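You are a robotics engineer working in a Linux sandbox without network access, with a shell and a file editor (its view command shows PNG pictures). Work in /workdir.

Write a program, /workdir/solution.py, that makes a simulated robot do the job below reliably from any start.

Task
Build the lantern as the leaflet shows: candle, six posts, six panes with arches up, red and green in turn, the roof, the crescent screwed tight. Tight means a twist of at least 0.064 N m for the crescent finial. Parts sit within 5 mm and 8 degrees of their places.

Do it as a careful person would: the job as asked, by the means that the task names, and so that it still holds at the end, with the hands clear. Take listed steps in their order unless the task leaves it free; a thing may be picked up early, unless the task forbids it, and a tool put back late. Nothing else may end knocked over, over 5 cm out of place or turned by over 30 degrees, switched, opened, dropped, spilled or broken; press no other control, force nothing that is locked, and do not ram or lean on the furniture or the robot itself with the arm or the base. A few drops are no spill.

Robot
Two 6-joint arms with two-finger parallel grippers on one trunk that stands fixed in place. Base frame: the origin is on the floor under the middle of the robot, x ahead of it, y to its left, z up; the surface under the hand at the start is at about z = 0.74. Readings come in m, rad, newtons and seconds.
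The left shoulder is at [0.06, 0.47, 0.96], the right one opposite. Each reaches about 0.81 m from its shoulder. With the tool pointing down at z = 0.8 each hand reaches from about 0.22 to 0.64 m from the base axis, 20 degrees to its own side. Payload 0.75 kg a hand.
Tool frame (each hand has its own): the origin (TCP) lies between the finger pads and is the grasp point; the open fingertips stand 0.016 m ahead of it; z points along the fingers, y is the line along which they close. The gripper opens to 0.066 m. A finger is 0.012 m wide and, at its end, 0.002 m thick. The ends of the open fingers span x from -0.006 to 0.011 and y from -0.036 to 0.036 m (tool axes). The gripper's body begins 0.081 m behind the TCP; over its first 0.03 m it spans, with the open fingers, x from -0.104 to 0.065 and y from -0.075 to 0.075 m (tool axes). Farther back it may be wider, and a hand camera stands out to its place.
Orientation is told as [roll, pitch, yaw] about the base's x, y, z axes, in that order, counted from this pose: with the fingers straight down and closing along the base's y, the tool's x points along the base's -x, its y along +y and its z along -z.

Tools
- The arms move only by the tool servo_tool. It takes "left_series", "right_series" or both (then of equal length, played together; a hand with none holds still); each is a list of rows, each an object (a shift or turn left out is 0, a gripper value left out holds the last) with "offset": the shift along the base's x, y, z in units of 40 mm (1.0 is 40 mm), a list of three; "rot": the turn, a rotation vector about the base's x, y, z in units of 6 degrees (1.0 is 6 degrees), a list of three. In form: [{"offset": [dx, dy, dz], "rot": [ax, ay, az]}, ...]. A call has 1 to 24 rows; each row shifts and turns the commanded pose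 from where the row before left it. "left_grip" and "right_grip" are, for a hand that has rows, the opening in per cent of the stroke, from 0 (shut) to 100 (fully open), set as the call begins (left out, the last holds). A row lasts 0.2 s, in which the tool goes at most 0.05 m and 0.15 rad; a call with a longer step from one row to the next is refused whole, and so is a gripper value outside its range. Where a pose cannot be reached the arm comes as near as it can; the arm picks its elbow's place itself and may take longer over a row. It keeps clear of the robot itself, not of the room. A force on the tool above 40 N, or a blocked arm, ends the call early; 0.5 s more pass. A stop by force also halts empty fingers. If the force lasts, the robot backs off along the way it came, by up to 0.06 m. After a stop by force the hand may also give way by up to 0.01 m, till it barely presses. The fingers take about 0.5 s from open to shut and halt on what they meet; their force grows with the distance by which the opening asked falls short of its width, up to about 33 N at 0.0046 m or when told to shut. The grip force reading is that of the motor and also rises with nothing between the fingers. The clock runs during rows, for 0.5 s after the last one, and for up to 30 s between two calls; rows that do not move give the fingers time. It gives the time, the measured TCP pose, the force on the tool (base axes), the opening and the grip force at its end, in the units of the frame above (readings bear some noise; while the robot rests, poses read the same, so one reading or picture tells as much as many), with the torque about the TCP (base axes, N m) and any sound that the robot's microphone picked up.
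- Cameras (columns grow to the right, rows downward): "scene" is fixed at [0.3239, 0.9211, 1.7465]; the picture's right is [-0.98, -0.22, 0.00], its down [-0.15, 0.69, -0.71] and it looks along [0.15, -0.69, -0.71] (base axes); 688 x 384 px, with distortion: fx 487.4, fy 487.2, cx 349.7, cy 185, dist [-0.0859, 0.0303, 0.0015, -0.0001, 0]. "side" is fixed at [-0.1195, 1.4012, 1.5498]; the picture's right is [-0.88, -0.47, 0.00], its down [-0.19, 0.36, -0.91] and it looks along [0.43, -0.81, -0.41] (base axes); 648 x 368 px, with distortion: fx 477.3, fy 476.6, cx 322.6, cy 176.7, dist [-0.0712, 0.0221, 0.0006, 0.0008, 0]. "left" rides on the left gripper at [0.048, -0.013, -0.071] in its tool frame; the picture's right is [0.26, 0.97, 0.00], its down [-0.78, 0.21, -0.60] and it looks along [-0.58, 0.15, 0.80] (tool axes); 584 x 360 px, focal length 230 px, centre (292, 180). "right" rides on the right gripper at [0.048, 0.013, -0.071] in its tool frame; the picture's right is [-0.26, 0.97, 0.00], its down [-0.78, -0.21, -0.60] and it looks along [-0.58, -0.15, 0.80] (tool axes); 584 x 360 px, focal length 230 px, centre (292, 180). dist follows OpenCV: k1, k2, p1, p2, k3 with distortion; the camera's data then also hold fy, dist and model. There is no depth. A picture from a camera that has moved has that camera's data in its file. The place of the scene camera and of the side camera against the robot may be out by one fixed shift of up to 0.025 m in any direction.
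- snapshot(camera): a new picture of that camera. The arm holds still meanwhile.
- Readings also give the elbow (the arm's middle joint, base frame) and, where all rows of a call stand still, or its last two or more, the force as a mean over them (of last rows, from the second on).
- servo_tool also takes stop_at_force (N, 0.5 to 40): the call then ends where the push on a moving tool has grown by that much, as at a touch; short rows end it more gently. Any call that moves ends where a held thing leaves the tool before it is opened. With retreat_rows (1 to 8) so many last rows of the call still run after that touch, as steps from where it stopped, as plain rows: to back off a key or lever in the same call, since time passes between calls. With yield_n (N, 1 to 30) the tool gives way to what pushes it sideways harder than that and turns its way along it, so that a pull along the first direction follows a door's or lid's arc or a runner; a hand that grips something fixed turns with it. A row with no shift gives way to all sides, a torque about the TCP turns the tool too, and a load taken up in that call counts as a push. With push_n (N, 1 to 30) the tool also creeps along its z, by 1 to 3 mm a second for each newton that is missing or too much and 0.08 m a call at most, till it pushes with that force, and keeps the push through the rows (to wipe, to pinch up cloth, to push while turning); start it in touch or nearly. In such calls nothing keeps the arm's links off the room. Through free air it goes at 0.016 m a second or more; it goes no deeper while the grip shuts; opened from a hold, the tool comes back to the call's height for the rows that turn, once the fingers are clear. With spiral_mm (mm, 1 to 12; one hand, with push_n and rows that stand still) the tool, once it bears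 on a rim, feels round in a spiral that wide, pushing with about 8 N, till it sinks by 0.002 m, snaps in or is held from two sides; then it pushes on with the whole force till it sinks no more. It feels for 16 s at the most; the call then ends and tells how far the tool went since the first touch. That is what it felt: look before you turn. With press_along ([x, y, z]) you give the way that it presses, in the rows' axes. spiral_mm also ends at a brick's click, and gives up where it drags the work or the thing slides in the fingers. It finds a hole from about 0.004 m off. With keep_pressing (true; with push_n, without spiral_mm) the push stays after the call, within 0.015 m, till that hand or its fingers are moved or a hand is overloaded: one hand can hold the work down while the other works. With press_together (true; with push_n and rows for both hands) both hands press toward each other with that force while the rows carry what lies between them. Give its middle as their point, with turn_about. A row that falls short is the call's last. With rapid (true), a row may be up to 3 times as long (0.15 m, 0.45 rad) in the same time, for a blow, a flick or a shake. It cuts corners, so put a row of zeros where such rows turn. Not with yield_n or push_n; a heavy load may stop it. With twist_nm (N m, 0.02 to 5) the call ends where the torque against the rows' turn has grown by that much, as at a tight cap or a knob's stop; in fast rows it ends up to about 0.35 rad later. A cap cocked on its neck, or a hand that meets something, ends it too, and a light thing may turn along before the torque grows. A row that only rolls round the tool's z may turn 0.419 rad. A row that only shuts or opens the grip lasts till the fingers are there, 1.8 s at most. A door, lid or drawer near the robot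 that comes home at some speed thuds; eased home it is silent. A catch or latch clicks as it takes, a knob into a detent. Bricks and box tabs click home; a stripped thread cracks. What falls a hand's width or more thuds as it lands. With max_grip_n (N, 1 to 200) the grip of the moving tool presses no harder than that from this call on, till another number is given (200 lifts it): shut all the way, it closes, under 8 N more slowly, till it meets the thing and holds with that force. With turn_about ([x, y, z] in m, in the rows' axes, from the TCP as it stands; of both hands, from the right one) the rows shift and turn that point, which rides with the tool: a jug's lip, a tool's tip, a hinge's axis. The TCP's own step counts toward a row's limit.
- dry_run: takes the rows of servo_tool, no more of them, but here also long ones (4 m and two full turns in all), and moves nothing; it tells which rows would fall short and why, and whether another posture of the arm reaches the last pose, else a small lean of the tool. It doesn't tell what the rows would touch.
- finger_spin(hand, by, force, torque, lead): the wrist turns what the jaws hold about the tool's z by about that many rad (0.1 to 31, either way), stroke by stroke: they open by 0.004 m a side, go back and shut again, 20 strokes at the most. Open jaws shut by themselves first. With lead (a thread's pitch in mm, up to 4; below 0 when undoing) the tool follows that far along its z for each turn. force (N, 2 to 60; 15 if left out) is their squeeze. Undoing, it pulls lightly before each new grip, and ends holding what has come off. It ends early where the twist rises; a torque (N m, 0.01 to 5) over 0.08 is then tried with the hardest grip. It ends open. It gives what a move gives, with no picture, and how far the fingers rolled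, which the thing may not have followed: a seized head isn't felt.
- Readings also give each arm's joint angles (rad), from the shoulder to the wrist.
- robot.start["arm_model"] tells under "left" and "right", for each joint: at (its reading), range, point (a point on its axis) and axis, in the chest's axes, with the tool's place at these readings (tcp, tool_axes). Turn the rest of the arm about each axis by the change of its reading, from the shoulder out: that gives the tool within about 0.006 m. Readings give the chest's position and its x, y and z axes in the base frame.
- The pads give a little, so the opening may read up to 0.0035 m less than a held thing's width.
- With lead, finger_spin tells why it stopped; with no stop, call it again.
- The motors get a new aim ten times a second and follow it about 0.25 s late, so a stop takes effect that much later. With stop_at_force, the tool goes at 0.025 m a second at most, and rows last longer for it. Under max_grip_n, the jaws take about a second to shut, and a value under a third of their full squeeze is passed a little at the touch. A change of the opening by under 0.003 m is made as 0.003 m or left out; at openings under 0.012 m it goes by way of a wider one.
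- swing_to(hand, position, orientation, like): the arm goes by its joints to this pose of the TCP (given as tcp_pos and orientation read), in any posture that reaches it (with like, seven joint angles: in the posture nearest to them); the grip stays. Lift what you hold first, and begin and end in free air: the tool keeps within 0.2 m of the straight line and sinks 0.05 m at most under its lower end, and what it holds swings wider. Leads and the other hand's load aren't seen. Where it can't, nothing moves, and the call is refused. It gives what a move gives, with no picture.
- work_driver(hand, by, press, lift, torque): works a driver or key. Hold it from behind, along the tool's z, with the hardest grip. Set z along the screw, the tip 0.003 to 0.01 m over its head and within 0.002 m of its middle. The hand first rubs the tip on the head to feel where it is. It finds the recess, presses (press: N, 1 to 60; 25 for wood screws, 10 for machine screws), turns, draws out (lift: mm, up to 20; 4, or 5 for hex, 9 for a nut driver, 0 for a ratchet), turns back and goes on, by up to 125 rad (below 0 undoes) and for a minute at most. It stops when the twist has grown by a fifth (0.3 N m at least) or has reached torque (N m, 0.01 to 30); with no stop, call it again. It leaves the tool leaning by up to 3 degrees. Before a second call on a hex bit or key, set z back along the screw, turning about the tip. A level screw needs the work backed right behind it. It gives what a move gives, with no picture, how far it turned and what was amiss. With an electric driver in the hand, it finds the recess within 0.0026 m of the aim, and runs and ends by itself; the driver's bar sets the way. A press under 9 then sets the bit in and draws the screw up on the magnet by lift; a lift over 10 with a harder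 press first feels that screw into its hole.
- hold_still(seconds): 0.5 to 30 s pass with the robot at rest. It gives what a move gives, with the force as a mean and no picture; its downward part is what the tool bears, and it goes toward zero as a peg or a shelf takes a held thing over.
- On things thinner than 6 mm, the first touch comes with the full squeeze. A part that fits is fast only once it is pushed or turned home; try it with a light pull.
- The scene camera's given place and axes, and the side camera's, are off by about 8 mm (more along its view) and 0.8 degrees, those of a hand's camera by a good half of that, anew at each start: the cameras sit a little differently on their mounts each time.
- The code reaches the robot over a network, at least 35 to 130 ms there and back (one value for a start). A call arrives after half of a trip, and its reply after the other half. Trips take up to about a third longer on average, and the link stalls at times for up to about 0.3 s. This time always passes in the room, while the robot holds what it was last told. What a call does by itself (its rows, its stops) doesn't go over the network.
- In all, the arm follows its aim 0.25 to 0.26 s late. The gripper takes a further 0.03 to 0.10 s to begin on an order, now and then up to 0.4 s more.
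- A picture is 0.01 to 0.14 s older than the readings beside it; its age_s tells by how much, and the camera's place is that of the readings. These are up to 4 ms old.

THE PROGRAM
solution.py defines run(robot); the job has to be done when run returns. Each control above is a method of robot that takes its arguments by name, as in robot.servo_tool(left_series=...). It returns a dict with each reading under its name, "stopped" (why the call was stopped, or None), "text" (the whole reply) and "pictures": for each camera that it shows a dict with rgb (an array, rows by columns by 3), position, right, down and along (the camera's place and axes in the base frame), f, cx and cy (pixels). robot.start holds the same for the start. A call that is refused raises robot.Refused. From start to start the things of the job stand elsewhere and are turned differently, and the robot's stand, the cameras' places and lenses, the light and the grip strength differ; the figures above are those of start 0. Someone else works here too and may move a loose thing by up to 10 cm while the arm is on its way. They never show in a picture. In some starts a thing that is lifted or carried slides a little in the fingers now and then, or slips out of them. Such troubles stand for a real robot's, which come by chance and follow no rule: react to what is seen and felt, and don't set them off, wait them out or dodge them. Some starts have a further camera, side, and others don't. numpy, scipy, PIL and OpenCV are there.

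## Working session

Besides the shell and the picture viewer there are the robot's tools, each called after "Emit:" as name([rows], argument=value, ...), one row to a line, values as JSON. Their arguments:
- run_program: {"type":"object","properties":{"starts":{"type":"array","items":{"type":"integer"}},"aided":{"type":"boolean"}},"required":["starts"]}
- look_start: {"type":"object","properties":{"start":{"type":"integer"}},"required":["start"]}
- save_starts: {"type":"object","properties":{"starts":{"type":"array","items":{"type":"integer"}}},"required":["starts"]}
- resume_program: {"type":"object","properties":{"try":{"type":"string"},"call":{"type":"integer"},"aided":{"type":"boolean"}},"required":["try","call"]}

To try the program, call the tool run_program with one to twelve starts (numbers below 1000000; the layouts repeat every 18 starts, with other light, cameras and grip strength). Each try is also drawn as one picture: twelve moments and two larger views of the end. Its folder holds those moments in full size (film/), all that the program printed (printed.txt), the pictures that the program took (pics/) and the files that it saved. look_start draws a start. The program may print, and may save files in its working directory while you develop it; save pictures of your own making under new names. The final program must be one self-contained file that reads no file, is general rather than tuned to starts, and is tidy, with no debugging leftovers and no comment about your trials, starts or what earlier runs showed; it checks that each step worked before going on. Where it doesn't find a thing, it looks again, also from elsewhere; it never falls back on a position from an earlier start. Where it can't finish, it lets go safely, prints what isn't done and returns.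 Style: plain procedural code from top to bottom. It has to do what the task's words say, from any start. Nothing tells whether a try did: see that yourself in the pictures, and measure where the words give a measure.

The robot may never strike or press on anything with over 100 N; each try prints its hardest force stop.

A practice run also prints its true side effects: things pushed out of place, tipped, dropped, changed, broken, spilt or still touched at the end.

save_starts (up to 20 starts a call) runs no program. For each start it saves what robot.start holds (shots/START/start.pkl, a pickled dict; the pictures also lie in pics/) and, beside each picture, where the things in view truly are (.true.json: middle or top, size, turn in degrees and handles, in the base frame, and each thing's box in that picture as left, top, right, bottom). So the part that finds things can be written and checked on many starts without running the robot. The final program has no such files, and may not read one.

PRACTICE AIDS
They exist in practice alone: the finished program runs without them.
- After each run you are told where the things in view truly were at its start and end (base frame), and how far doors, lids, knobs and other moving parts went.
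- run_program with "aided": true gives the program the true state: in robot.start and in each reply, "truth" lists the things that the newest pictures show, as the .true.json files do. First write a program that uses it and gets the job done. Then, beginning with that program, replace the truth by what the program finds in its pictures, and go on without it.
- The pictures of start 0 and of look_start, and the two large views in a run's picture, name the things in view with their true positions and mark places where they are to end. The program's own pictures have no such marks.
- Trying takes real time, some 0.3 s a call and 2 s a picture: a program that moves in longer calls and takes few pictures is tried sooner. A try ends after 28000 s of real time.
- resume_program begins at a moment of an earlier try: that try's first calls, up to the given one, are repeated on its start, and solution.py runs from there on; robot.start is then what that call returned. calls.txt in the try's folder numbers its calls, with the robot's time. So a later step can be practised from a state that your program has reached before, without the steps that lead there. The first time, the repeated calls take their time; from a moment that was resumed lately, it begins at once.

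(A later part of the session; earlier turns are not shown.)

```bash
cd /workdir; cat src/50_motion.py src/55_paths.py src/60_views.py
```

```text
# ---------------------------------------------------------------- moving the arms

LINK = SimpleNamespace()
FULL_OPENING = 0.066
ROW_SHIFT, ROW_TURN = 0.04, np.radians(6)  # the units of a row
FINGERS_DOWN = np.diag([-1.0, 1, -1])  # the tool's axes at orientation zero
PLAY = np.array([0.002, 0.018, 0.007, 0.0025, 0.003, 0.003])  # how far a joint's command leads it, for friction
SAG = np.array([0, -0.018, 0, 0, 0, 0])  # and for the arm's weight
LEAST_STEP = np.array([0.0005, 0.001, 0.001, 0.002, 0.001, 0.002])  # a joint is not asked for less


class Trouble(Exception):
    """A step did not go as planned."""


class NoPath(Trouble):
    """An arm cannot get to a pose without touching something."""


def take_readings(reply):
    LINK.reply = reply
    for hand, arm in ARMS.items():
        axes = Rotation.from_euler("xyz", reply[hand + "_orientation"]).as_matrix() @ FINGERS_DOWN
        note_joints(hand, arm_joints(hand, pose(reply[hand + "_tcp_pos"], axes)))
        arm.opening = reply[hand + "_gripper_width"]


def connect(robot):
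    LINK.robot, LINK.lenses = robot, {}
    reset_belief()
    take_readings(robot.start)
    for hand, arm in ARMS.items():
        arm.sag, arm.aim = SAG.copy(), arm.joints + SAG
        LINK.lenses[hand] = new_shot(hand, robot.start["pictures"][hand])


def joints_for(hand, tool):
    """The readings at which the tool truly has this pose."""
    frame = FRAMES[hand]
    return arm_joints(hand, inverse(FRAMES[frame.parent].local) @ tool @ inverse(frame.local)) - ARMS[hand].offsets


def tool_at(hand, joints):
    frame = FRAMES[hand]
    return FRAMES[frame.parent].local @ arm_chain(hand, joints + ARMS[hand].offsets)[0] @ frame.local


def rows_to(hand, aim):
    """The rows that take an arm's command to new joint angles."""
    arm = ARMS[hand]
    before, after, arm.aim = arm_chain(hand, arm.aim)[0], arm_chain(hand, aim)[0], aim
    offset, rotation = after[:3, 3] - before[:3, 3], turn_vector(after[:3, :3] @ before[:3, :3].T)
    count = 1 + int(max(length(offset) / 0.049, length(rotation) / 0.148))
    return count * [{"offset": (offset / count / ROW_SHIFT).tolist(), "rot": (rotation / count / ROW_TURN).tolist()}]


def servo(hand, rows, opening=None, **options):
    """Plays rows; a stop on the way is trouble."""
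    if opening is not None:
        options[hand + "_grip"] = 100 * min(opening / FULL_OPENING, 1)
    for first in range(0, len(rows), 24):
        take_readings(LINK.robot.servo_tool(**{hand + "_series": rows[first:first + 24]}, **options))
        if LINK.reply["stopped"]:
            ARMS[hand].aim = ARMS[hand].joints
            raise Trouble(LINK.reply["stopped"])


def swing(hand, joints):
    """Goes to a posture by the joints, which also makes the arm's command exactly known."""
    arm, tool = ARMS[hand], arm_chain(hand, joints)[0]
    like = np.insert(joints * (-SIDE[hand], 1, 1, -SIDE[hand], 1, -SIDE[hand]), 2, 0)
    orientation = Rotation.from_matrix(tool[:3, :3] @ FINGERS_DOWN).as_euler("xyz")
    take_readings(LINK.robot.swing_to(hand=hand, position=tool[:3, 3].tolist(), orientation=orientation.tolist(), like=like.tolist()))
    arm.aim = joints


def follow(hand, path, free=True, **options):
    """Goes through joint readings, one to a row, with each joint's command leading it by its friction.

    In free air, how far the joints end behind their commands is kept for the next move.
    """
    arm = ARMS[hand]
    start, reached, way, rows = arm.joints, arm.joints, np.zeros(6), []
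    for joints in path:
        moves = np.abs(joints - reached) > LEAST_STEP
        way, reached = np.where(moves, np.sign(joints - reached), way), np.where(moves, joints, reached)
        lead = np.where(way == 0, np.clip(arm.aim - reached - arm.sag, -PLAY, PLAY), way * PLAY)
        rows += rows_to(hand, reached + arm.sag + lead)
    arm.sent = reached
    servo(hand, rows + [{}], **options)
    if free:
        lag = reached - arm.joints
        if np.abs(lag).max() > 0.12:
            raise Trouble(f"the {hand} arm did not get where it was sent")
        arm.sag = arm.sag + np.abs(way) * lag * (0.6 if np.abs(arm.joints - start).max() > 0.2 else 0.35)


def straight_path(hand, start, goal, speed):
    """Joint readings, a row apart, on the straight line between two tool poses."""
    step = to_step(inverse(start) @ goal)
    count = 1 + int(max(length(step[:3]) / (0.2 * speed), length(step[3:]) / min(0.13, 1.5 * speed)))
    return [joints_for(hand, start @ from_step(step * part)) for part in np.arange(1, count + 1) / count]


def joint_path(hand, start, goal, speed, row_turn=0.135):
    """Joint readings, a row apart, with all joints turning evenly."""
    parts = np.linspace(0, 1, 9)
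    tools = [arm_chain(hand, start + part * (goal - start))[0] for part in parts]
    steps = np.array([to_step(inverse(before) @ after) for before, after in zip(tools, tools[1:])])
    rows = np.r_[0, np.cumsum(np.maximum(length(steps[:, :3]) / (0.2 * speed), length(steps[:, 3:]) / row_turn))]
    count = 1 + int(rows[-1])
    return [start + part * (goal - start) for part in np.interp(np.arange(1, count + 1) / count * rows[-1], rows, parts)]


def move_straight(hand, goal, speed=0.06, **options):
    path = straight_path(hand, where(hand), goal, speed)
    if path[-1][2] < 0.4 or np.abs(np.diff([ARMS[hand].joints] + path, axis=0)).max() > 0.6:
        raise Trouble(f"the {hand} arm cannot go straight there")
    follow(hand, path, **options)


def push_to(hand, goal, speed=0.03):
    """Takes the command straight on to a pose, from where it was last sent, whatever the tool may touch."""
    follow(hand, straight_path(hand, tool_at(hand, ARMS[hand].sent), goal, speed), free=False)


def relax(hand):
    """Takes the command back to where the arm is, so that it presses on nothing."""
    follow(hand, [ARMS[hand].joints], free=False)


def sideways(hand, tip, step):
    """The turns of waist and wrist that move a point which rides with the tool by a level step."""
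    arm = ARMS[hand]
    _, points, axes = arm_chain(hand, arm.joints + arm.offsets)
    effects = np.cross(axes, apply(where(hand), tip) - points)[[0, 4], :2]
    waist, wrist = np.linalg.lstsq(effects.T, step[:2], rcond=0.1)[0]
    return np.array([waist, 0, 0, 0, wrist, 0])


def line_up(hand, goal, tip, tolerance, tries=4):
    """Nudges waist and wrist till a point that rides with the tool is plumb with its place at the goal."""
    for _ in range(tries):
        miss = (apply(goal, tip) - apply(where(hand), tip))[:2]
        if length(miss) < tolerance:
            break
        follow(hand, [ARMS[hand].joints + sideways(hand, tip, miss)])


def set_grip(hand, opening, **options):
    servo(hand, [{}], opening, **options)


def take_shot(hand):
    loosen(hand, PICTURE_NOISE)
    return new_shot(hand, LINK.robot.snapshot(camera=hand)["pictures"][hand])


def look(hand, *names):
    """Takes a picture and corrects the belief of these things; returns those that it showed."""
    shot = take_shot(hand)
    return [name for name in names if see(shot, name)]


# ---------------------------------------------------------------- room to move

LOWEST_JOINTS = np.array([-2.9, -1.7, 0.5, -2.4, 0.3, -2.9])
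HIGHEST_JOINTS = np.array([2.9, 1.15, 2.7, 2.4, 2.1, 2.9])
LONGEST_REACH = 0.592  # from the shoulder to the wrist
ROOMY = 0.03  # a gap larger than this counts as this
PARKED = {hand: np.array([-0.25 * SIDE[hand], -0.45, 1.75, 0, 1.5, 0]) for hand in HANDS}


def strain(joints):
    """How awkward a posture is: a stretched elbow and a straight wrist make the arm's moves scatter."""
    if (joints < LOWEST_JOINTS).any() or (joints > HIGHEST_JOINTS).any():
        return np.inf
    return (8 * max(0, 1.2 - joints[2]) ** 2 + 4 * max(0, 0.7 - joints[4]) ** 2
            + 0.15 * joints[3] ** 2 + 0.02 * joints[5] ** 2)


def depth_gap(shape, frame, points):
    """About how near some points come to a shape's solids; below zero inside them."""
    local = apply(inverse(frame), points)
    local = local[length(local - shape.centre) < shape.radius + ROOMY]
    if not len(local):
        return ROOMY
    planes = shape.planes.transpose(1, 0, 2)
    return float((planes[..., :3] @ local.T.astype(np.float32) + planes[..., 3:]).max(0).min())


def pack(parts, floor=-np.inf):
    """A room: shapes with their poses, above a floor."""
    return SimpleNamespace(parts=parts, cloud=np.vstack([apply(frame, shape.cloud) for shape, frame in parts]),
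                           centres=np.array([apply(frame, shape.centre) for shape, frame in parts]),
                           radii=np.array([shape.radius for shape, _ in parts]), floor=floor)


def surroundings(hand, ignore=()):
    """All that a hand and its load could run into: the things, the mat and the other arm."""
    other = OTHER[hand]
    parts = [(shape_of(name), where(name)) for name in things() if name not in ignore and not rides_on(name, hand)]
    if other not in ignore:
        parts += arm_parts(other, ARMS[other].joints, ARMS[other].opening)
    if BELIEF.mat_outline is not None:
        right, left = sorted(sorted(BELIEF.mat_outline, key=lambda corner: corner[0])[2:], key=lambda corner: corner[1])
        parts.append((SHAPES["leaflet"], where("mat") @ shift(*(left + right) / 2) @ spin(Z, heading(left - right) - np.pi / 2)))
    return pack(parts + [(SHAPES["stand"], np.eye(4))], where("mat")[2, 3])


def load_of(hand):
    """What a hand holds: shapes with their poses in the tool's frame."""
    return [(shape_of(name), relate(name, hand)[0]) for name in things() if rides_on(name, hand)]


def gap(parts, room):
    """The least gap between some shapes and the room round them."""
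    least = ROOMY
    for shape, frame in parts:
        vertices = apply(frame, shape.vertices)
        least = min(least, vertices[:, 2].min() - room.floor)
        near = np.flatnonzero(length(room.centres - apply(frame, shape.centre)) < room.radii + shape.radius + ROOMY)
        if len(near):
            least = min(least, depth_gap(shape, frame, room.cloud), *(depth_gap(*room.parts[index], vertices) for index in near))
    return least


def hand_parts(tool, opening):
    return [(fingers_shape(round(opening, 4)), tool), (SHAPES["palm"], tool)]


def arm_gap(hand, joints, opening, room, load=()):
    parts = arm_parts(hand, joints, opening)
    return gap(parts[:3] + [(shape, parts[0][1] @ local) for shape, local in load], room)


def ways_out(hand, joints):
    """Postures by which an arm may get away from one: above it, behind it, toward the shoulder and to the sides."""
    tool = tool_at(hand, joints)
    inward = unit((SHOULDER[hand] - tool[:3, 3]) * (1, 1, 0))
    steps = [Z * height for height in (0.03, 0.06, 0.1, 0.14, 0.19, 0.25)] + [-tool[:3, 2] * back for back in (0.05, 0.1, 0.16)]
    steps += [way * far + Z * height for way in (inward, np.cross(Z, inward), np.cross(inward, Z))
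              for far, height in ((0.06, 0.01), (0.12, 0.06), (0.15, 0.2))]
    for step in steps:
        wrist = tool[:3, 3] + step - WRIST_TO_TCP * tool[:3, 2] - SHOULDER[hand]
        excess = max(0, length(wrist[:2]) - np.sqrt(max(0.04, LONGEST_REACH ** 2 - wrist[2] ** 2)))
        yield np.clip(joints_for(hand, pose(step - unit(wrist * (1, 1, 0)) * excess) @ tool), LOWEST_JOINTS, HIGHEST_JOINTS)


def plan_path(hand, goal, opening):
    """The shortest path by some postures that keeps a margin, or near its ends as much as they do; else None."""
    room, load, start = surroundings(hand), load_of(hand), ARMS[hand].joints
    ends = [(tool_at(hand, joints)[:3, 3], arm_gap(hand, joints, opening, room, load)) for joints in (start, goal)]

    def is_free(joints, margin):
        place = tool_at(hand, joints)[:3, 3]
        return arm_gap(hand, joints, opening, room, load) >= min(margin, *(there - 0.002 + 0.12 * length(place - end) for end, there in ends))

    @lru_cache(maxsize=None)
    def is_clear(first, second, margin):
        probes = joint_path(hand, stops[first], stops[second], 0.06, 0.06)[::-1]
        return all(is_free(probe, margin) for skip in range(5) for probe in probes[skip::5])

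    stops = np.array([start, goal, PARKED[hand], *ways_out(hand, start), *ways_out(hand, goal)])
    places = np.array([tool_at(hand, joints)[:3, 3] for joints in stops])
    for margin in (0.028, 0.018, 0.009):
        costs = 0.04 + length(places - places[:, None]) + 0.1 * np.abs(stops - stops[:, None]).max(-1)
        costs[:, [not is_free(joints, margin) for joints in stops]] = 0
        while (before := dijkstra(costs, indices=0, return_predecessors=True)[1])[1] >= 0:
            legs = [(before[1], 1)]
            while legs[0][0]:
                legs.insert(0, (before[legs[0][0]], legs[0][0]))
            blocked = next((leg for leg in legs if not is_clear(*leg, margin)), None)
            if blocked is None:
                speeds = [0.2 if length(places[first] - places[second]) > 0.12 else 0.12 for first, second in legs]
                return [joints for (first, second), speed in zip(legs, speeds)
                        for joints in joint_path(hand, stops[first], stops[second], speed) + [stops[second]]]
            costs[blocked] = 0
    return None


def travel(hand, joints, opening=None):
    """Takes an arm to a posture; an idle arm that is in the way is parked first."""
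    arm, other = ARMS[hand], OTHER[hand]
    if np.abs(joints - arm.joints).max() < 0.01 and opening is None:
        return
    widest = max(arm.opening, opening or 0)
    can_yield = not held_by(other) and joints is not PARKED[hand]
    if can_yield and arm_gap(hand, joints, widest, pack(arm_parts(other, ARMS[other].joints, FULL_OPENING)), load_of(hand)) < 0.025:
        park(other)
    path = plan_path(hand, joints, widest)
    if path is None and can_yield:
        park(other)
        path = plan_path(hand, joints, widest)
    if path is None:
        raise NoPath(f"no free path for the {hand} arm")
    follow(hand, path, opening=opening)


def park(hand):
    travel(hand, PARKED[hand])


# ---------------------------------------------------------------- choosing where to look from


def tool_axes(azimuth, lean, roll=0.0):
    """Fingers leaning from straight down toward an azimuth; unrolled, the camera is on their near side."""
    return turn(Z * azimuth) @ turn(-Y * lean) @ FINGERS_DOWN @ turn(Z * roll)


def viewpoint(hand, point, distance, axes, pixel=(0, -70)):
    """The tool's pose, of these axes, that puts a point at a pixel counted from the picture's centre."""
    mount = FRAMES[hand + " camera"].local
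    ray = axes @ mount[:3, :3] @ unit(np.r_[pixel, LINK.lenses[hand].focal])
    return pose(point - distance * ray - axes @ mount[:3, 3], axes)


def view_error(hand, tool, name, around):
    """About how far off a thing would be fitted, were the open hand at this pose."""
    shape, camera = shape_of(name), inverse(tool @ FRAMES[hand + " camera"].local)
    blockers = [(part, camera @ frame, margin) for part, frame, margin in [(fingers_shape(FULL_OPENING), tool, 0.002)] + around]
    slopes = visible_edges(LINK.lenses[hand], shape, camera @ where(name), blockers).slopes
    if len(slopes) < 25:
        return 0.01
    cov = np.linalg.inv(slopes.T @ slopes * min(1, 100 / len(slopes)) + np.diag(spread(0.002, 0.03) ** -2.0))
    arms = np.concatenate([np.broadcast_to(np.eye(3), (len(shape.vertices), 3, 3)),
                           np.cross(np.eye(3), shape.vertices[:, None]).transpose(0, 2, 1)], 2)
    return np.sqrt(np.einsum("nij,jk,nik", arms, cov, arms) / len(arms))


def best_view(hand, names, avoid=()):
    """The posture from which a free hand sees these things best, unlike those to avoid; None if there is none."""
    random, room, arm = BELIEF.random, surroundings(hand), ARMS[hand]
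    point = apply(where(names[0]), shape_of(names[0]).centre)
    around = [scenery(hand, name) for name in names]
    options = []
    for index in range(400):
        axes = tool_axes(heading(point - SHOULDER[hand]) + random.normal(0, 0.7), random.uniform(-0.2, 1.0), random.normal(0, 0.9))
        tool = viewpoint(hand, point, random.uniform(0.13, 0.3), axes, random.uniform((-90, -110), (90, -20)))
        tool = tool if index else where(hand)
        joints = joints_for(hand, tool)
        if (strain(joints) > 2 or any(np.abs(joints - old).max() < 0.5 for old in avoid)
                or arm_gap(hand, joints, FULL_OPENING, room) < 0.025):
            continue
        errors = [view_error(hand, tool, name, blockers) for name, blockers in zip(names, around)]
        if errors[0] < 0.01:
            effort = 0.06 * np.abs(joints - arm.joints).max() + 0.1 * bool(index)
            options.append((np.log(errors[0] + 0.5 * sum(errors[1:])) + effort, index, joints))
        if len(options) == 40:
            break
    return min(options)[2] if options else None


def inspect(hand, *names, tries=2):
    """Looks at things with a free hand, from elsewhere till the first one shows; returns those that were seen."""
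    used, seen = [], set()
    while tries and names[0] not in seen and len(used) < 5:
        used.append(best_view(hand, names, used))
        if used[-1] is None:
            break
        with suppress(NoPath):
            travel(hand, used[-1], FULL_OPENING if ARMS[hand].opening < 0.06 else None)
            seen.update(look(hand, *names[::-1]))
            tries -= 1
    return seen


def nearer_hand(name):
    """The free hand whose shoulder is nearer to a thing."""
    return min((hand for hand in HANDS if not held_by(hand)), key=lambda hand: length(where(name)[:3, 3] - SHOULDER[hand]))
```

```bash
cd /workdir; cat src/62_search.py src/65_grips.py
```

```text
# ---------------------------------------------------------------- searching the mat
# Pictures are laid on a map of the table, in the mat's frame. Where none of them shows the
# blue mat, something stands on it; footprints are matched there and checked by a fit.

CELL = 0.003
CELLS = np.stack(np.meshgrid(np.arange(-0.3, 0.35, CELL), np.arange(-0.6, 0.65, CELL), [0.0], indexing="ij"), -1)[:, :, 0]
# Where a hand looks: x and y to its own side, distance, lean and roll.
OVERVIEWS = [(0.48, 0.05, 0.40, 0.3, 0), (0.50, 0.05, 0.38, 0.45, 1.3), (0.44, 0.1, 0.38, 0.4, 2.6),
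             (0.44, 0.27, 0.42, 0.1, 0), (0.48, 0.12, 0.38, 0.45, -1.3), (0.56, 0.25, 0.40, 0.35, 0)]
MORE_OVERVIEWS = [(0.32, 0.02, 0.38, 0.1, 0.5), (0.58, 0.05, 0.38, 0.55, 0.6), (0.36, 0.2, 0.38, 0.3, 2.6),
                  (0.58, 0.2, 0.36, 0.6, 2.2), (0.5, 0.42, 0.4, 0.2, 0.8), (0.32, 0.38, 0.4, 0.0, -1.5)]
FLAT = spin(X, np.pi / 2)
UPRIGHT = np.eye(4)
# How a thing can rest on the mat, and how often it then looks the same in a full turn.
ATTITUDES = {"base": [(UPRIGHT, 6)], "roof": [(UPRIGHT, 6)], "post rack": [(UPRIGHT, 2)], "pane rack": [(UPRIGHT, 2)],
             "candle": [(UPRIGHT, 12), (FLAT, 1)], "crescent": [(UPRIGHT, 2), (spin(X, 1.868), 1)],
             "post": [(FLAT, 2)], "red pane": [(FLAT, 1)], "green pane": [(FLAT, 1)]}
SURE_FIT = 0.6


def overview(hand, x, y, distance, lean, roll):
    point = np.array([x, y * SIDE[hand], where("mat")[2, 3]])
    return joints_for(hand, viewpoint(hand, point, distance, tool_axes(heading(point - SHOULDER[hand]), lean, roll * SIDE[hand])))


def lay_out(shot):
    """Notes where a shot was taken from, and which cells it shows as mat (1) and as something else (-1)."""
    mount = FRAMES[shot.camera].local
    shot.mat = inverse(tool_at(shot.hand, shot.joints) @ mount) @ where("mat")
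    shot.fingers = [(fingers_shape(FULL_OPENING), inverse(mount), 0.002)]
    points = apply(shot.mat, CELLS)
    pixels = np.clip(project(shot, points), -1, 9999).astype(np.float32)
    red, _, blue = np.moveaxis(cv2.remap(cv2.GaussianBlur(shot.image, (0, 0), 0.8), pixels, None, cv2.INTER_LINEAR), 2, 0)
    blueness, shown = (blue - red) / (blue + red + 0.3), in_picture(shot, points, 2)
    of_mat = np.percentile(blueness[shown], 95)
    shown[shown] = unhidden(points[shown], shot.fingers)
    shot.cells = np.where(blueness > max(0.02, 0.4 * of_mat), 1, -1 * (red > 0.3)) * shown
    return shot


def cell_of(points):
    """Map coordinates as OpenCV draws them: column, then row."""
    return np.round((points - CELLS[0, 0])[..., 1::-1] / CELL).astype(np.int32)


def footprint(points, size):
    return cv2.fillConvexPoly(np.zeros(size, np.uint8), cv2.convexHull(points), 1)


def floor_map(shots):
    """1 where something unknown stands on the mat, -1 on the bare mat, and 0 where nothing is to be found."""
    cells = np.array([shot.cells for shot in shots])
    bare = cv2.morphologyEx(((cells == 1).sum(0) > 0.25 * (cells == -1).sum(0)).astype(np.uint8), cv2.MORPH_OPEN, np.ones((3, 3)))
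    _, labels, sizes, _ = cv2.connectedComponentsWithStats(bare)
    bare = (labels > 0) & (sizes[labels, 4] > 0.1 * sizes[1:, 4].max(initial=0))
    if not bare.any():
        return np.zeros(bare.shape, np.float32), None
    outline = cv2.boxPoints(cv2.minAreaRect(np.argwhere(bare)[:, ::-1].astype(np.float32)))
    floor = np.where(bare, -1, (cells == -1).any(0)) * footprint(outline.astype(np.int32), bare.shape)
    for name in things():
        if FRAMES[name].parent == "mat":
            floor[footprint(cell_of(apply(FRAMES[name].local, shape_of(name).vertices)), bare.shape) > 0] = -0.3
    return floor.astype(np.float32), CELLS[0, 0, :2] + CELL * outline[:, ::-1]


def resting(shape, axes, place=(0, 0, 0)):
    """The pose of a shape that rests on the mat with these axes, its middle over a place."""
    middle = axes[:3, :3] @ shape.centre
    return pose((place[0] - middle[0], place[1] - middle[1], -(shape.vertices @ axes[2, :3]).min()), axes[:3, :3])


def candidates(shape, attitude, symmetry, floor):
    """The poses on the mat at which a shape's footprint suits the map best: a few turns at each of a few places."""
    found, reach, period = [], int(shape.radius / CELL) + 6, 2 * np.pi / symmetry
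    for yaw in np.linspace(0, period, 1 + int(period * max(shape.radius / 0.012, 3)), endpoint=False):
        rest = resting(shape, spin(Z, yaw) @ attitude)
        inside = np.zeros((2 * reach + 1,) * 2, np.uint8)
        for _, vertices in shape.solids:
            inside |= footprint(np.round(apply(rest, vertices)[:, 1::-1] / CELL).astype(np.int32) + reach, inside.shape)
        rim = cv2.dilate(inside, np.ones((11, 11))) - cv2.dilate(inside, np.ones((3, 3)))
        scores = cv2.filter2D(floor, -1, inside / inside.sum() - 0.7 * rim / rim.sum(), borderType=cv2.BORDER_CONSTANT)
        peaks = (scores == cv2.dilate(scores, np.ones((9, 9)))) & (scores > 0.3)
        found += [(score, place, rest) for score, place in zip(scores[peaks], CELLS[peaks])]
    chosen, turns = [], 10 if symmetry == 1 else 3
    for _, place, rest in sorted(found, key=lambda option: -option[0]):
        if len(chosen) < 4 * turns and sum(length(place - old) < 0.03 for old, _ in chosen) < turns:
            chosen.append((place, rest))
    return [pose(place) @ rest for place, rest in chosen]


def try_place(kind, place, shots, sigmas):
    """Fits a thing near a pose on the mat, in the shots that show it best: the merit, and the best shot and fit."""
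    shape, views = SHAPES[kind], []
    root = adjoint(inverse(place) @ pose(apply(place, shape.centre))) * sigmas
    for shot in shots:
        blockers = shot.fingers + [(shape_of(name), shot.mat @ relate(name, "mat")[0], 0.001) for name in things() if rides_on(name, "mat")]
        points = apply(shot.mat @ place, shape.cloud[::1 + len(shape.cloud) // 60])
        share = unhidden(points[in_picture(shot, points)], blockers).sum() / len(points)
        if share > 0.6 and length(points.mean(0)) < 0.35 + 4 * shape.radius:
            views.append((share ** 2 / length(points.mean(0)), shot, blockers))
    fits = [(shot, fit_shape(shot, shape, shot.mat @ place, root @ root.T, blockers))
            for _, shot, blockers in sorted(views, key=lambda view: -view[0])[:2]]
    return (np.mean([merit(fit) for _, fit in fits]), *max(fits, key=lambda option: merit(option[1]))) if fits else (0, None, None)


def detect(kind, shots, loose=1):
    """Fits a thing that is not on the map yet: the best merit, and the poses in its shot's camera and on the mat."""
    shape, floor, best = SHAPES[kind], floor_map(shots)[0], (0, None, None)
    sigmas = spread((0.006, 0.006, 0.002 * loose), (0.007 * loose, 0.007 * loose, 0.005 / shape.radius))
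    for attitude, symmetry in ATTITUDES[kind]:
        for place in candidates(shape, attitude, symmetry, floor):
            worth, shot, fit = try_place(kind, place, shots, sigmas)
            if worth > best[0]:
                found, eye = inverse(shot.mat) @ fit.seen, inverse(shot.mat)[:3, 3]
                rest = resting(shape, spin(Z, heading((found @ inverse(attitude))[:3, 0])) @ attitude)
                ray = apply(found, shape.centre) - eye
                best = (worth, fit.seen, resting(shape, rest, eye + ray * (apply(rest, shape.centre)[2] - eye[2]) / ray[2]))
    note("detect", kind, best[0])
    return best


def put_on_mat(name, place, size):
    put(name, "mat", place, spread(0.0002, 0.002 if place[2, 2] > 0.99 else 0.02))
    slacken(name, size)


def redness(name, shots):
    """How much redder than green a pane's faces look."""
    colours = [np.zeros((0, 3))]
    for shot in shots:
        seen = shot.mat @ relate(name, "mat")[0]
        points = apply(seen, np.array([[x, 0, z] for x in (-0.012, 0.012) for z in (0.03, 0.04, 0.05, 0.08, 0.1)]))
        others = [(shape_of(other), shot.mat @ relate(other, "mat")[0], 0.004) for other in things() if other != name]
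        clear = in_picture(shot, points) & unhidden(points, shot.fingers + others)
        if clear.any() and abs(seen[:3, 1] @ unit(points[0])) > 0.3:
            colours.append(sample(shot.image, project(shot, points[clear])[None])[0])
    colours = np.vstack(colours)
    return np.median(colours[:, 0] - colours[:, 1]) if len(colours) else 0.0


def take_overview(hand, view):
    travel(hand, overview(hand, *view), FULL_OPENING)
    return take_shot(hand)


def sight_base(shot):
    """Looks for the base all over a shot whose arm is not yet known to be true; tells whether it is there."""
    frame = FRAMES["base"]
    parent, frame.parent = frame.parent, None
    worth, seen, place = detect("base", [lay_out(shot)], loose=5)
    frame.parent = parent
    if worth < SURE_FIT:
        return False
    if parent is None:
        put_on_mat("base", place, 0.02)
    expected = relate("base", shot.camera)[0]
    seen = max((seen @ same for same in SAME_LOOK["base"]), key=lambda option: np.trace(option[:3, :3].T @ expected[:3, :3]))
    assume("base", shot.camera, seen, spread(0.003, 0.02))
    return True


def calibrate(hand):
    """Learns an arm's errors from the base and its own fingers, as seen in all overviews; returns those shots."""
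    shots, sightings = [], 0
    for index, view in enumerate(OVERVIEWS + MORE_OVERVIEWS):
        if index >= len(OVERVIEWS) and sightings >= 3:
            break
        shots.append(take_overview(hand, view))
        if index % 3 == 0:
            see(shots[-1], hand)
        if sightings or sight_base(shots[-1]):
            sightings += see(shots[-1], "base")
    park(hand)
    if not sightings:
        raise Trouble(f"the {hand} hand's camera does not find the base")
    return shots


def search(name, shots=()):
    """Finds a thing anywhere on the mat: in these shots, or else in new ones from more and more places."""
    kind, last, shots = FRAMES[name].kind, where(name)[:3, 3], list(shots)
    FRAMES[name].parent = None
    hands = sorted((hand for hand in HANDS if not held_by(hand)), key=lambda hand: length(last - SHOULDER[hand]))
    rounds = [(hand, views[first:first + 3]) for views in (OVERVIEWS, MORE_OVERVIEWS) for hand in hands for first in (0, 3)]
    for hand, views in [(None, [])] * bool(shots) + rounds:
        shots += [lay_out(take_overview(hand, view)) for view in views]
        worth, _, place = detect(kind, shots)
        if worth > (GOOD_FIT if kind.endswith("rack") else SURE_FIT):
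            put_on_mat(name, place, 0.003)
            return
    raise Trouble(f"the {kind} is nowhere to be seen")


def survey():
    """Looks over the mat with both hands and finds all things."""
    for name in ("base", "roof", "post rack", "pane rack", "candle", "crescent"):
        add_frame(name, None, np.eye(4), np.zeros(6), name)
    shots = [shot for hand in HANDS for shot in calibrate(hand)]
    shots = [lay_out(shot) for shot in shots]
    BELIEF.mat_outline = floor_map(shots)[1]
    for name in ("roof", "post rack", "pane rack"):
        search(name, shots)
    panes = [f"pane {index}" for index in range(6)]
    for index, pane in enumerate(panes):
        add_frame(f"post {index}", "post rack", POST_PLACES[index], spread((0.0005, 0.0005, 0.0002), (0.025, 0.025, 0.02)), "post")
        add_frame(pane, "pane rack", PANE_PLACES[index], spread((0.0007, 0.0005, 0.0002), (0.03, 0.005, 0.02)), "green pane")
    for pane in sorted(panes, key=lambda pane: redness(pane, shots))[3:]:
        FRAMES[pane].kind = "red pane"
    for name in ("candle", "crescent"):
        search(name, shots)


def find(name):
    """Takes a close look at a thing that should stand still; if it is not there, searches for it."""
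    for size in (0.001, 0.006, None, None):
        loose = name
        while FRAMES[loose].parent not in ("mat", None):
            loose = FRAMES[loose].parent
        if size is None or FRAMES[loose].parent is None:
            search(loose)
        else:
            slacken(name, size)
        seen = inspect(nearer_hand(name), name, *with_support(name)[:-1])
        if name in seen:
            return
        if loose in seen and size != 0.001:
            FRAMES[name].parent = None
    raise Trouble(f"the {FRAMES[name].kind} cannot be seen well")


# ---------------------------------------------------------------- choosing grips
# A grip is the tool's pose in the thing's frame, with the width between the fingers.

PAD = shift(-0.003, 0, -0.008)  # from the middle of the finger pads to the TCP
REACH_IN, LIFT = 0.04, 0.03  # the straight approach to a grip, and the lift after it
HANDOVER_COST, RELAY_COST = 1.0, 3.5
YAWS = [spin(Z, angle) for angle in np.arange(12) * np.pi / 6]
END_OVER_END = shift(z=POST_LENGTH) @ spin(X, np.pi)
SAME_LOOK = {"candle": YAWS, "post": YAWS + [END_OVER_END @ yaw for yaw in YAWS], "roof": YAWS[::2], "base": YAWS[::2],
             "red pane": YAWS[::6], "green pane": YAWS[::6], "crescent": YAWS[::6]}


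def fan(frame, width, cost=0.0, leans=np.arange(-15, 16) * np.pi / 16):
    """The grips that close along a frame's y, coming down its z or leaning from that."""
    return [SimpleNamespace(tool=frame @ spin(Y, np.pi + lean) @ PAD, width=width, cost=cost) for lean in leans]


def all_grips():
    pane = [grip for x, z, cost in ((0, 0.018, 0), (0.012, 0.016, 0.1), (-0.012, 0.016, 0.1), (0.012, 0.045, 0.2), (-0.012, 0.045, 0.2))
            for grip in fan(shift(x, 0, PANE_HEIGHT - z), PANE_THICKNESS, cost)]
    some = np.arange(-4, 5) * 0.2
    return {"candle": fan(shift(z=0.036), 0.0374) + fan(shift(z=0.022), 0.0374, 0.2),
            "post": (fan(shift(z=POST_LENGTH - 0.016), 2 * POST_RADIUS) + fan(shift(z=POST_LENGTH - 0.045), 2 * POST_RADIUS, 0.3)),
            "red pane": pane, "green pane": pane,
            "roof": [grip for yaw in YAWS[:2] for grip in fan(yaw @ shift(z=0.0715), 0.0252, leans=some)],
            "crescent": [grip for yaw in YAWS[:6] for grip in fan(yaw @ shift(z=0.0102), 0.0256)] + fan(shift(z=0.034), 0.003, 0.1),
            "base": fan(slot_pose(0) @ shift(z=0.011), 0.0093, leans=some) + fan(slot_pose(0) @ shift(z=0.011) @ YAWS[6], 0.0093, leans=some)}


GRIPS = all_grips()
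SCREW_GRIPS = [grip for grip in GRIPS["crescent"] if grip.tool[2, 2] < -0.999 and grip.width > 0.02]
# Grips low down on a long part, by which it can be passed on when no single hand-over will do.
RELAYS = {kind: [(0.0, grip) for height in (0.02, 0.055) for grip in fan(shift(z=height), GRIPS[kind][0].width, leans=(1.2, -1.2, 1.9, -1.9))]
          for kind in ("post", "red pane", "green pane")}


def opening_for(width):
    return min(width + 0.016, FULL_OPENING)


def tool_cost(hand, tool, lift):
    """How awkward it is to have the tool at a pose, and a little above it and behind it."""
    if tool[2, 2] > -0.25:
        return np.inf
    cost = strain(joints_for(hand, tool)) + 0.5 * np.arccos(min(1, -tool[2, 2])) ** 2
    if cost < np.inf:
        cost += 0.3 * max(strain(joints_for(hand, near)) for near in (shift(z=lift) @ tool, tool @ shift(z=-REACH_IN)))
    return cost


def has_room(hand, tool, width, room, margin=0.0015):
    """Whether a hand can come straight to a pose and close there."""
    opening = opening_for(width)
    fingers, palm = hand_parts(tool, opening)
    return (gap([fingers, hand_parts(tool, width)[0]], room) > margin and gap([palm], room) > margin + 0.006
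            and arm_gap(hand, joints_for(hand, tool @ shift(z=-REACH_IN / 2)), opening, room) > margin + 0.002
            and arm_gap(hand, joints_for(hand, tool @ shift(z=-REACH_IN)), opening, room) > margin + 0.004)


def likenesses(name, places):
    """The places, and the other poses there in which a thing would look the same."""
    return [place @ same for place in places for same in SAME_LOOK[FRAMES[name].kind]]


def usable_grips(hand, name, places, grips, room):
    """Of some grips, those that a hand can have on a thing at one of some places: cost, grip and the tool's pose."""
    kind, found = FRAMES[name].kind, []
    itself = pack([(shape_of(name), np.eye(4))])
    for grip in grips:
        tools = [place @ grip.tool for place in likenesses(name, places)]
        costs = [tool_cost(hand, tool, LIFT) for tool in tools]
        if min(costs) < 4 and (kind == "base" or gap(hand_parts(grip.tool, grip.width + 0.003), itself) > 0.0005):
            best = next((k for k in np.argsort(costs)[:6] if costs[k] < 4 and has_room(hand, tools[k], grip.width, room)), None)
            if best is not None:
                found.append((costs[best] + grip.cost, grip, tools[best]))
    return sorted(found, key=lambda option: option[0])


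def second_grips(name, first, width, options):
    """The grips among the options, in all their likenesses, that a second hand can take beside a first one."""
    kind = FRAMES[name].kind
    giver = pack(hand_parts(first, opening_for(width)))
    for cost, grip, *_ in options:
        for second in (same @ grip.tool for same in SAME_LOOK[kind]):
            if -0.8 < first[:3, 2] @ second[:3, 2] < 0.25:
                fingers, palm = hand_parts(second, opening_for(grip.width))
                if gap([fingers], giver) > 0.005 and gap([palm], giver) > 0.02:
                    yield cost, second, grip.width


def choose_grip(name, endings):
    """The cost, hand, grip and width with which to pick a thing up so that it can reach one of the endings."""
    kind, here, best = FRAMES[name].kind, where(name), (np.inf,)
    for hand in HANDS:
        for cost, grip, tool in usable_grips(hand, name, [here], GRIPS[kind], surroundings(hand, [name, OTHER[hand]])):
            first, relayed = inverse(here) @ tool, RELAY_COST if kind in RELAYS else np.inf
            rest = min(relayed, next((more for more, other, _ in endings[hand] if other is grip), np.inf))
            if cost / 2 + HANDOVER_COST < min(best[0], cost / 2 + rest):
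                onward = next(second_grips(name, first, grip.width, endings[OTHER[hand]][:25]), (np.inf,))
                rest = min(rest, HANDOVER_COST + onward[0])
            if cost / 2 + rest < best[0]:
                best = (cost / 2 + rest, hand, first, grip.width)
    return best


def meeting_place(giver, name, second, width):
    """A pose of the held thing in which the other hand can take its grip; None if there is none."""
    taker, first = OTHER[giver], inverse(FRAMES[name].local)
    random, options = BELIEF.random, []
    for _ in range(2500):
        tool = pose(random.uniform((0.3, -0.08, 0.94), (0.45, 0.08, 1.06)),
                    tool_axes(-SIDE[giver] * random.normal(1.2, 0.5), random.uniform(0, 1.7), random.uniform(-np.pi, np.pi)))
        place = tool @ inverse(first)
        cost = strain(joints_for(giver, tool))
        if cost < 1.5:
            cost += strain(joints_for(taker, place @ second)) + strain(joints_for(taker, place @ second @ shift(z=-0.07))) / 2
            options.append((cost + 0.3 * (1 + place[:3, 2] @ -Z), place))
    rooms = {hand: surroundings(hand, [name, OTHER[hand]]) for hand in HANDS}
    for cost, place in sorted(options, key=lambda option: option[0])[:20]:
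        if (cost < 3 and arm_gap(giver, joints_for(giver, place @ first), FULL_OPENING, rooms[giver], load_of(giver)) > 0.025
                and arm_gap(taker, joints_for(taker, place @ second), opening_for(width), rooms[taker]) > 0.025):
            return place
    return None
```

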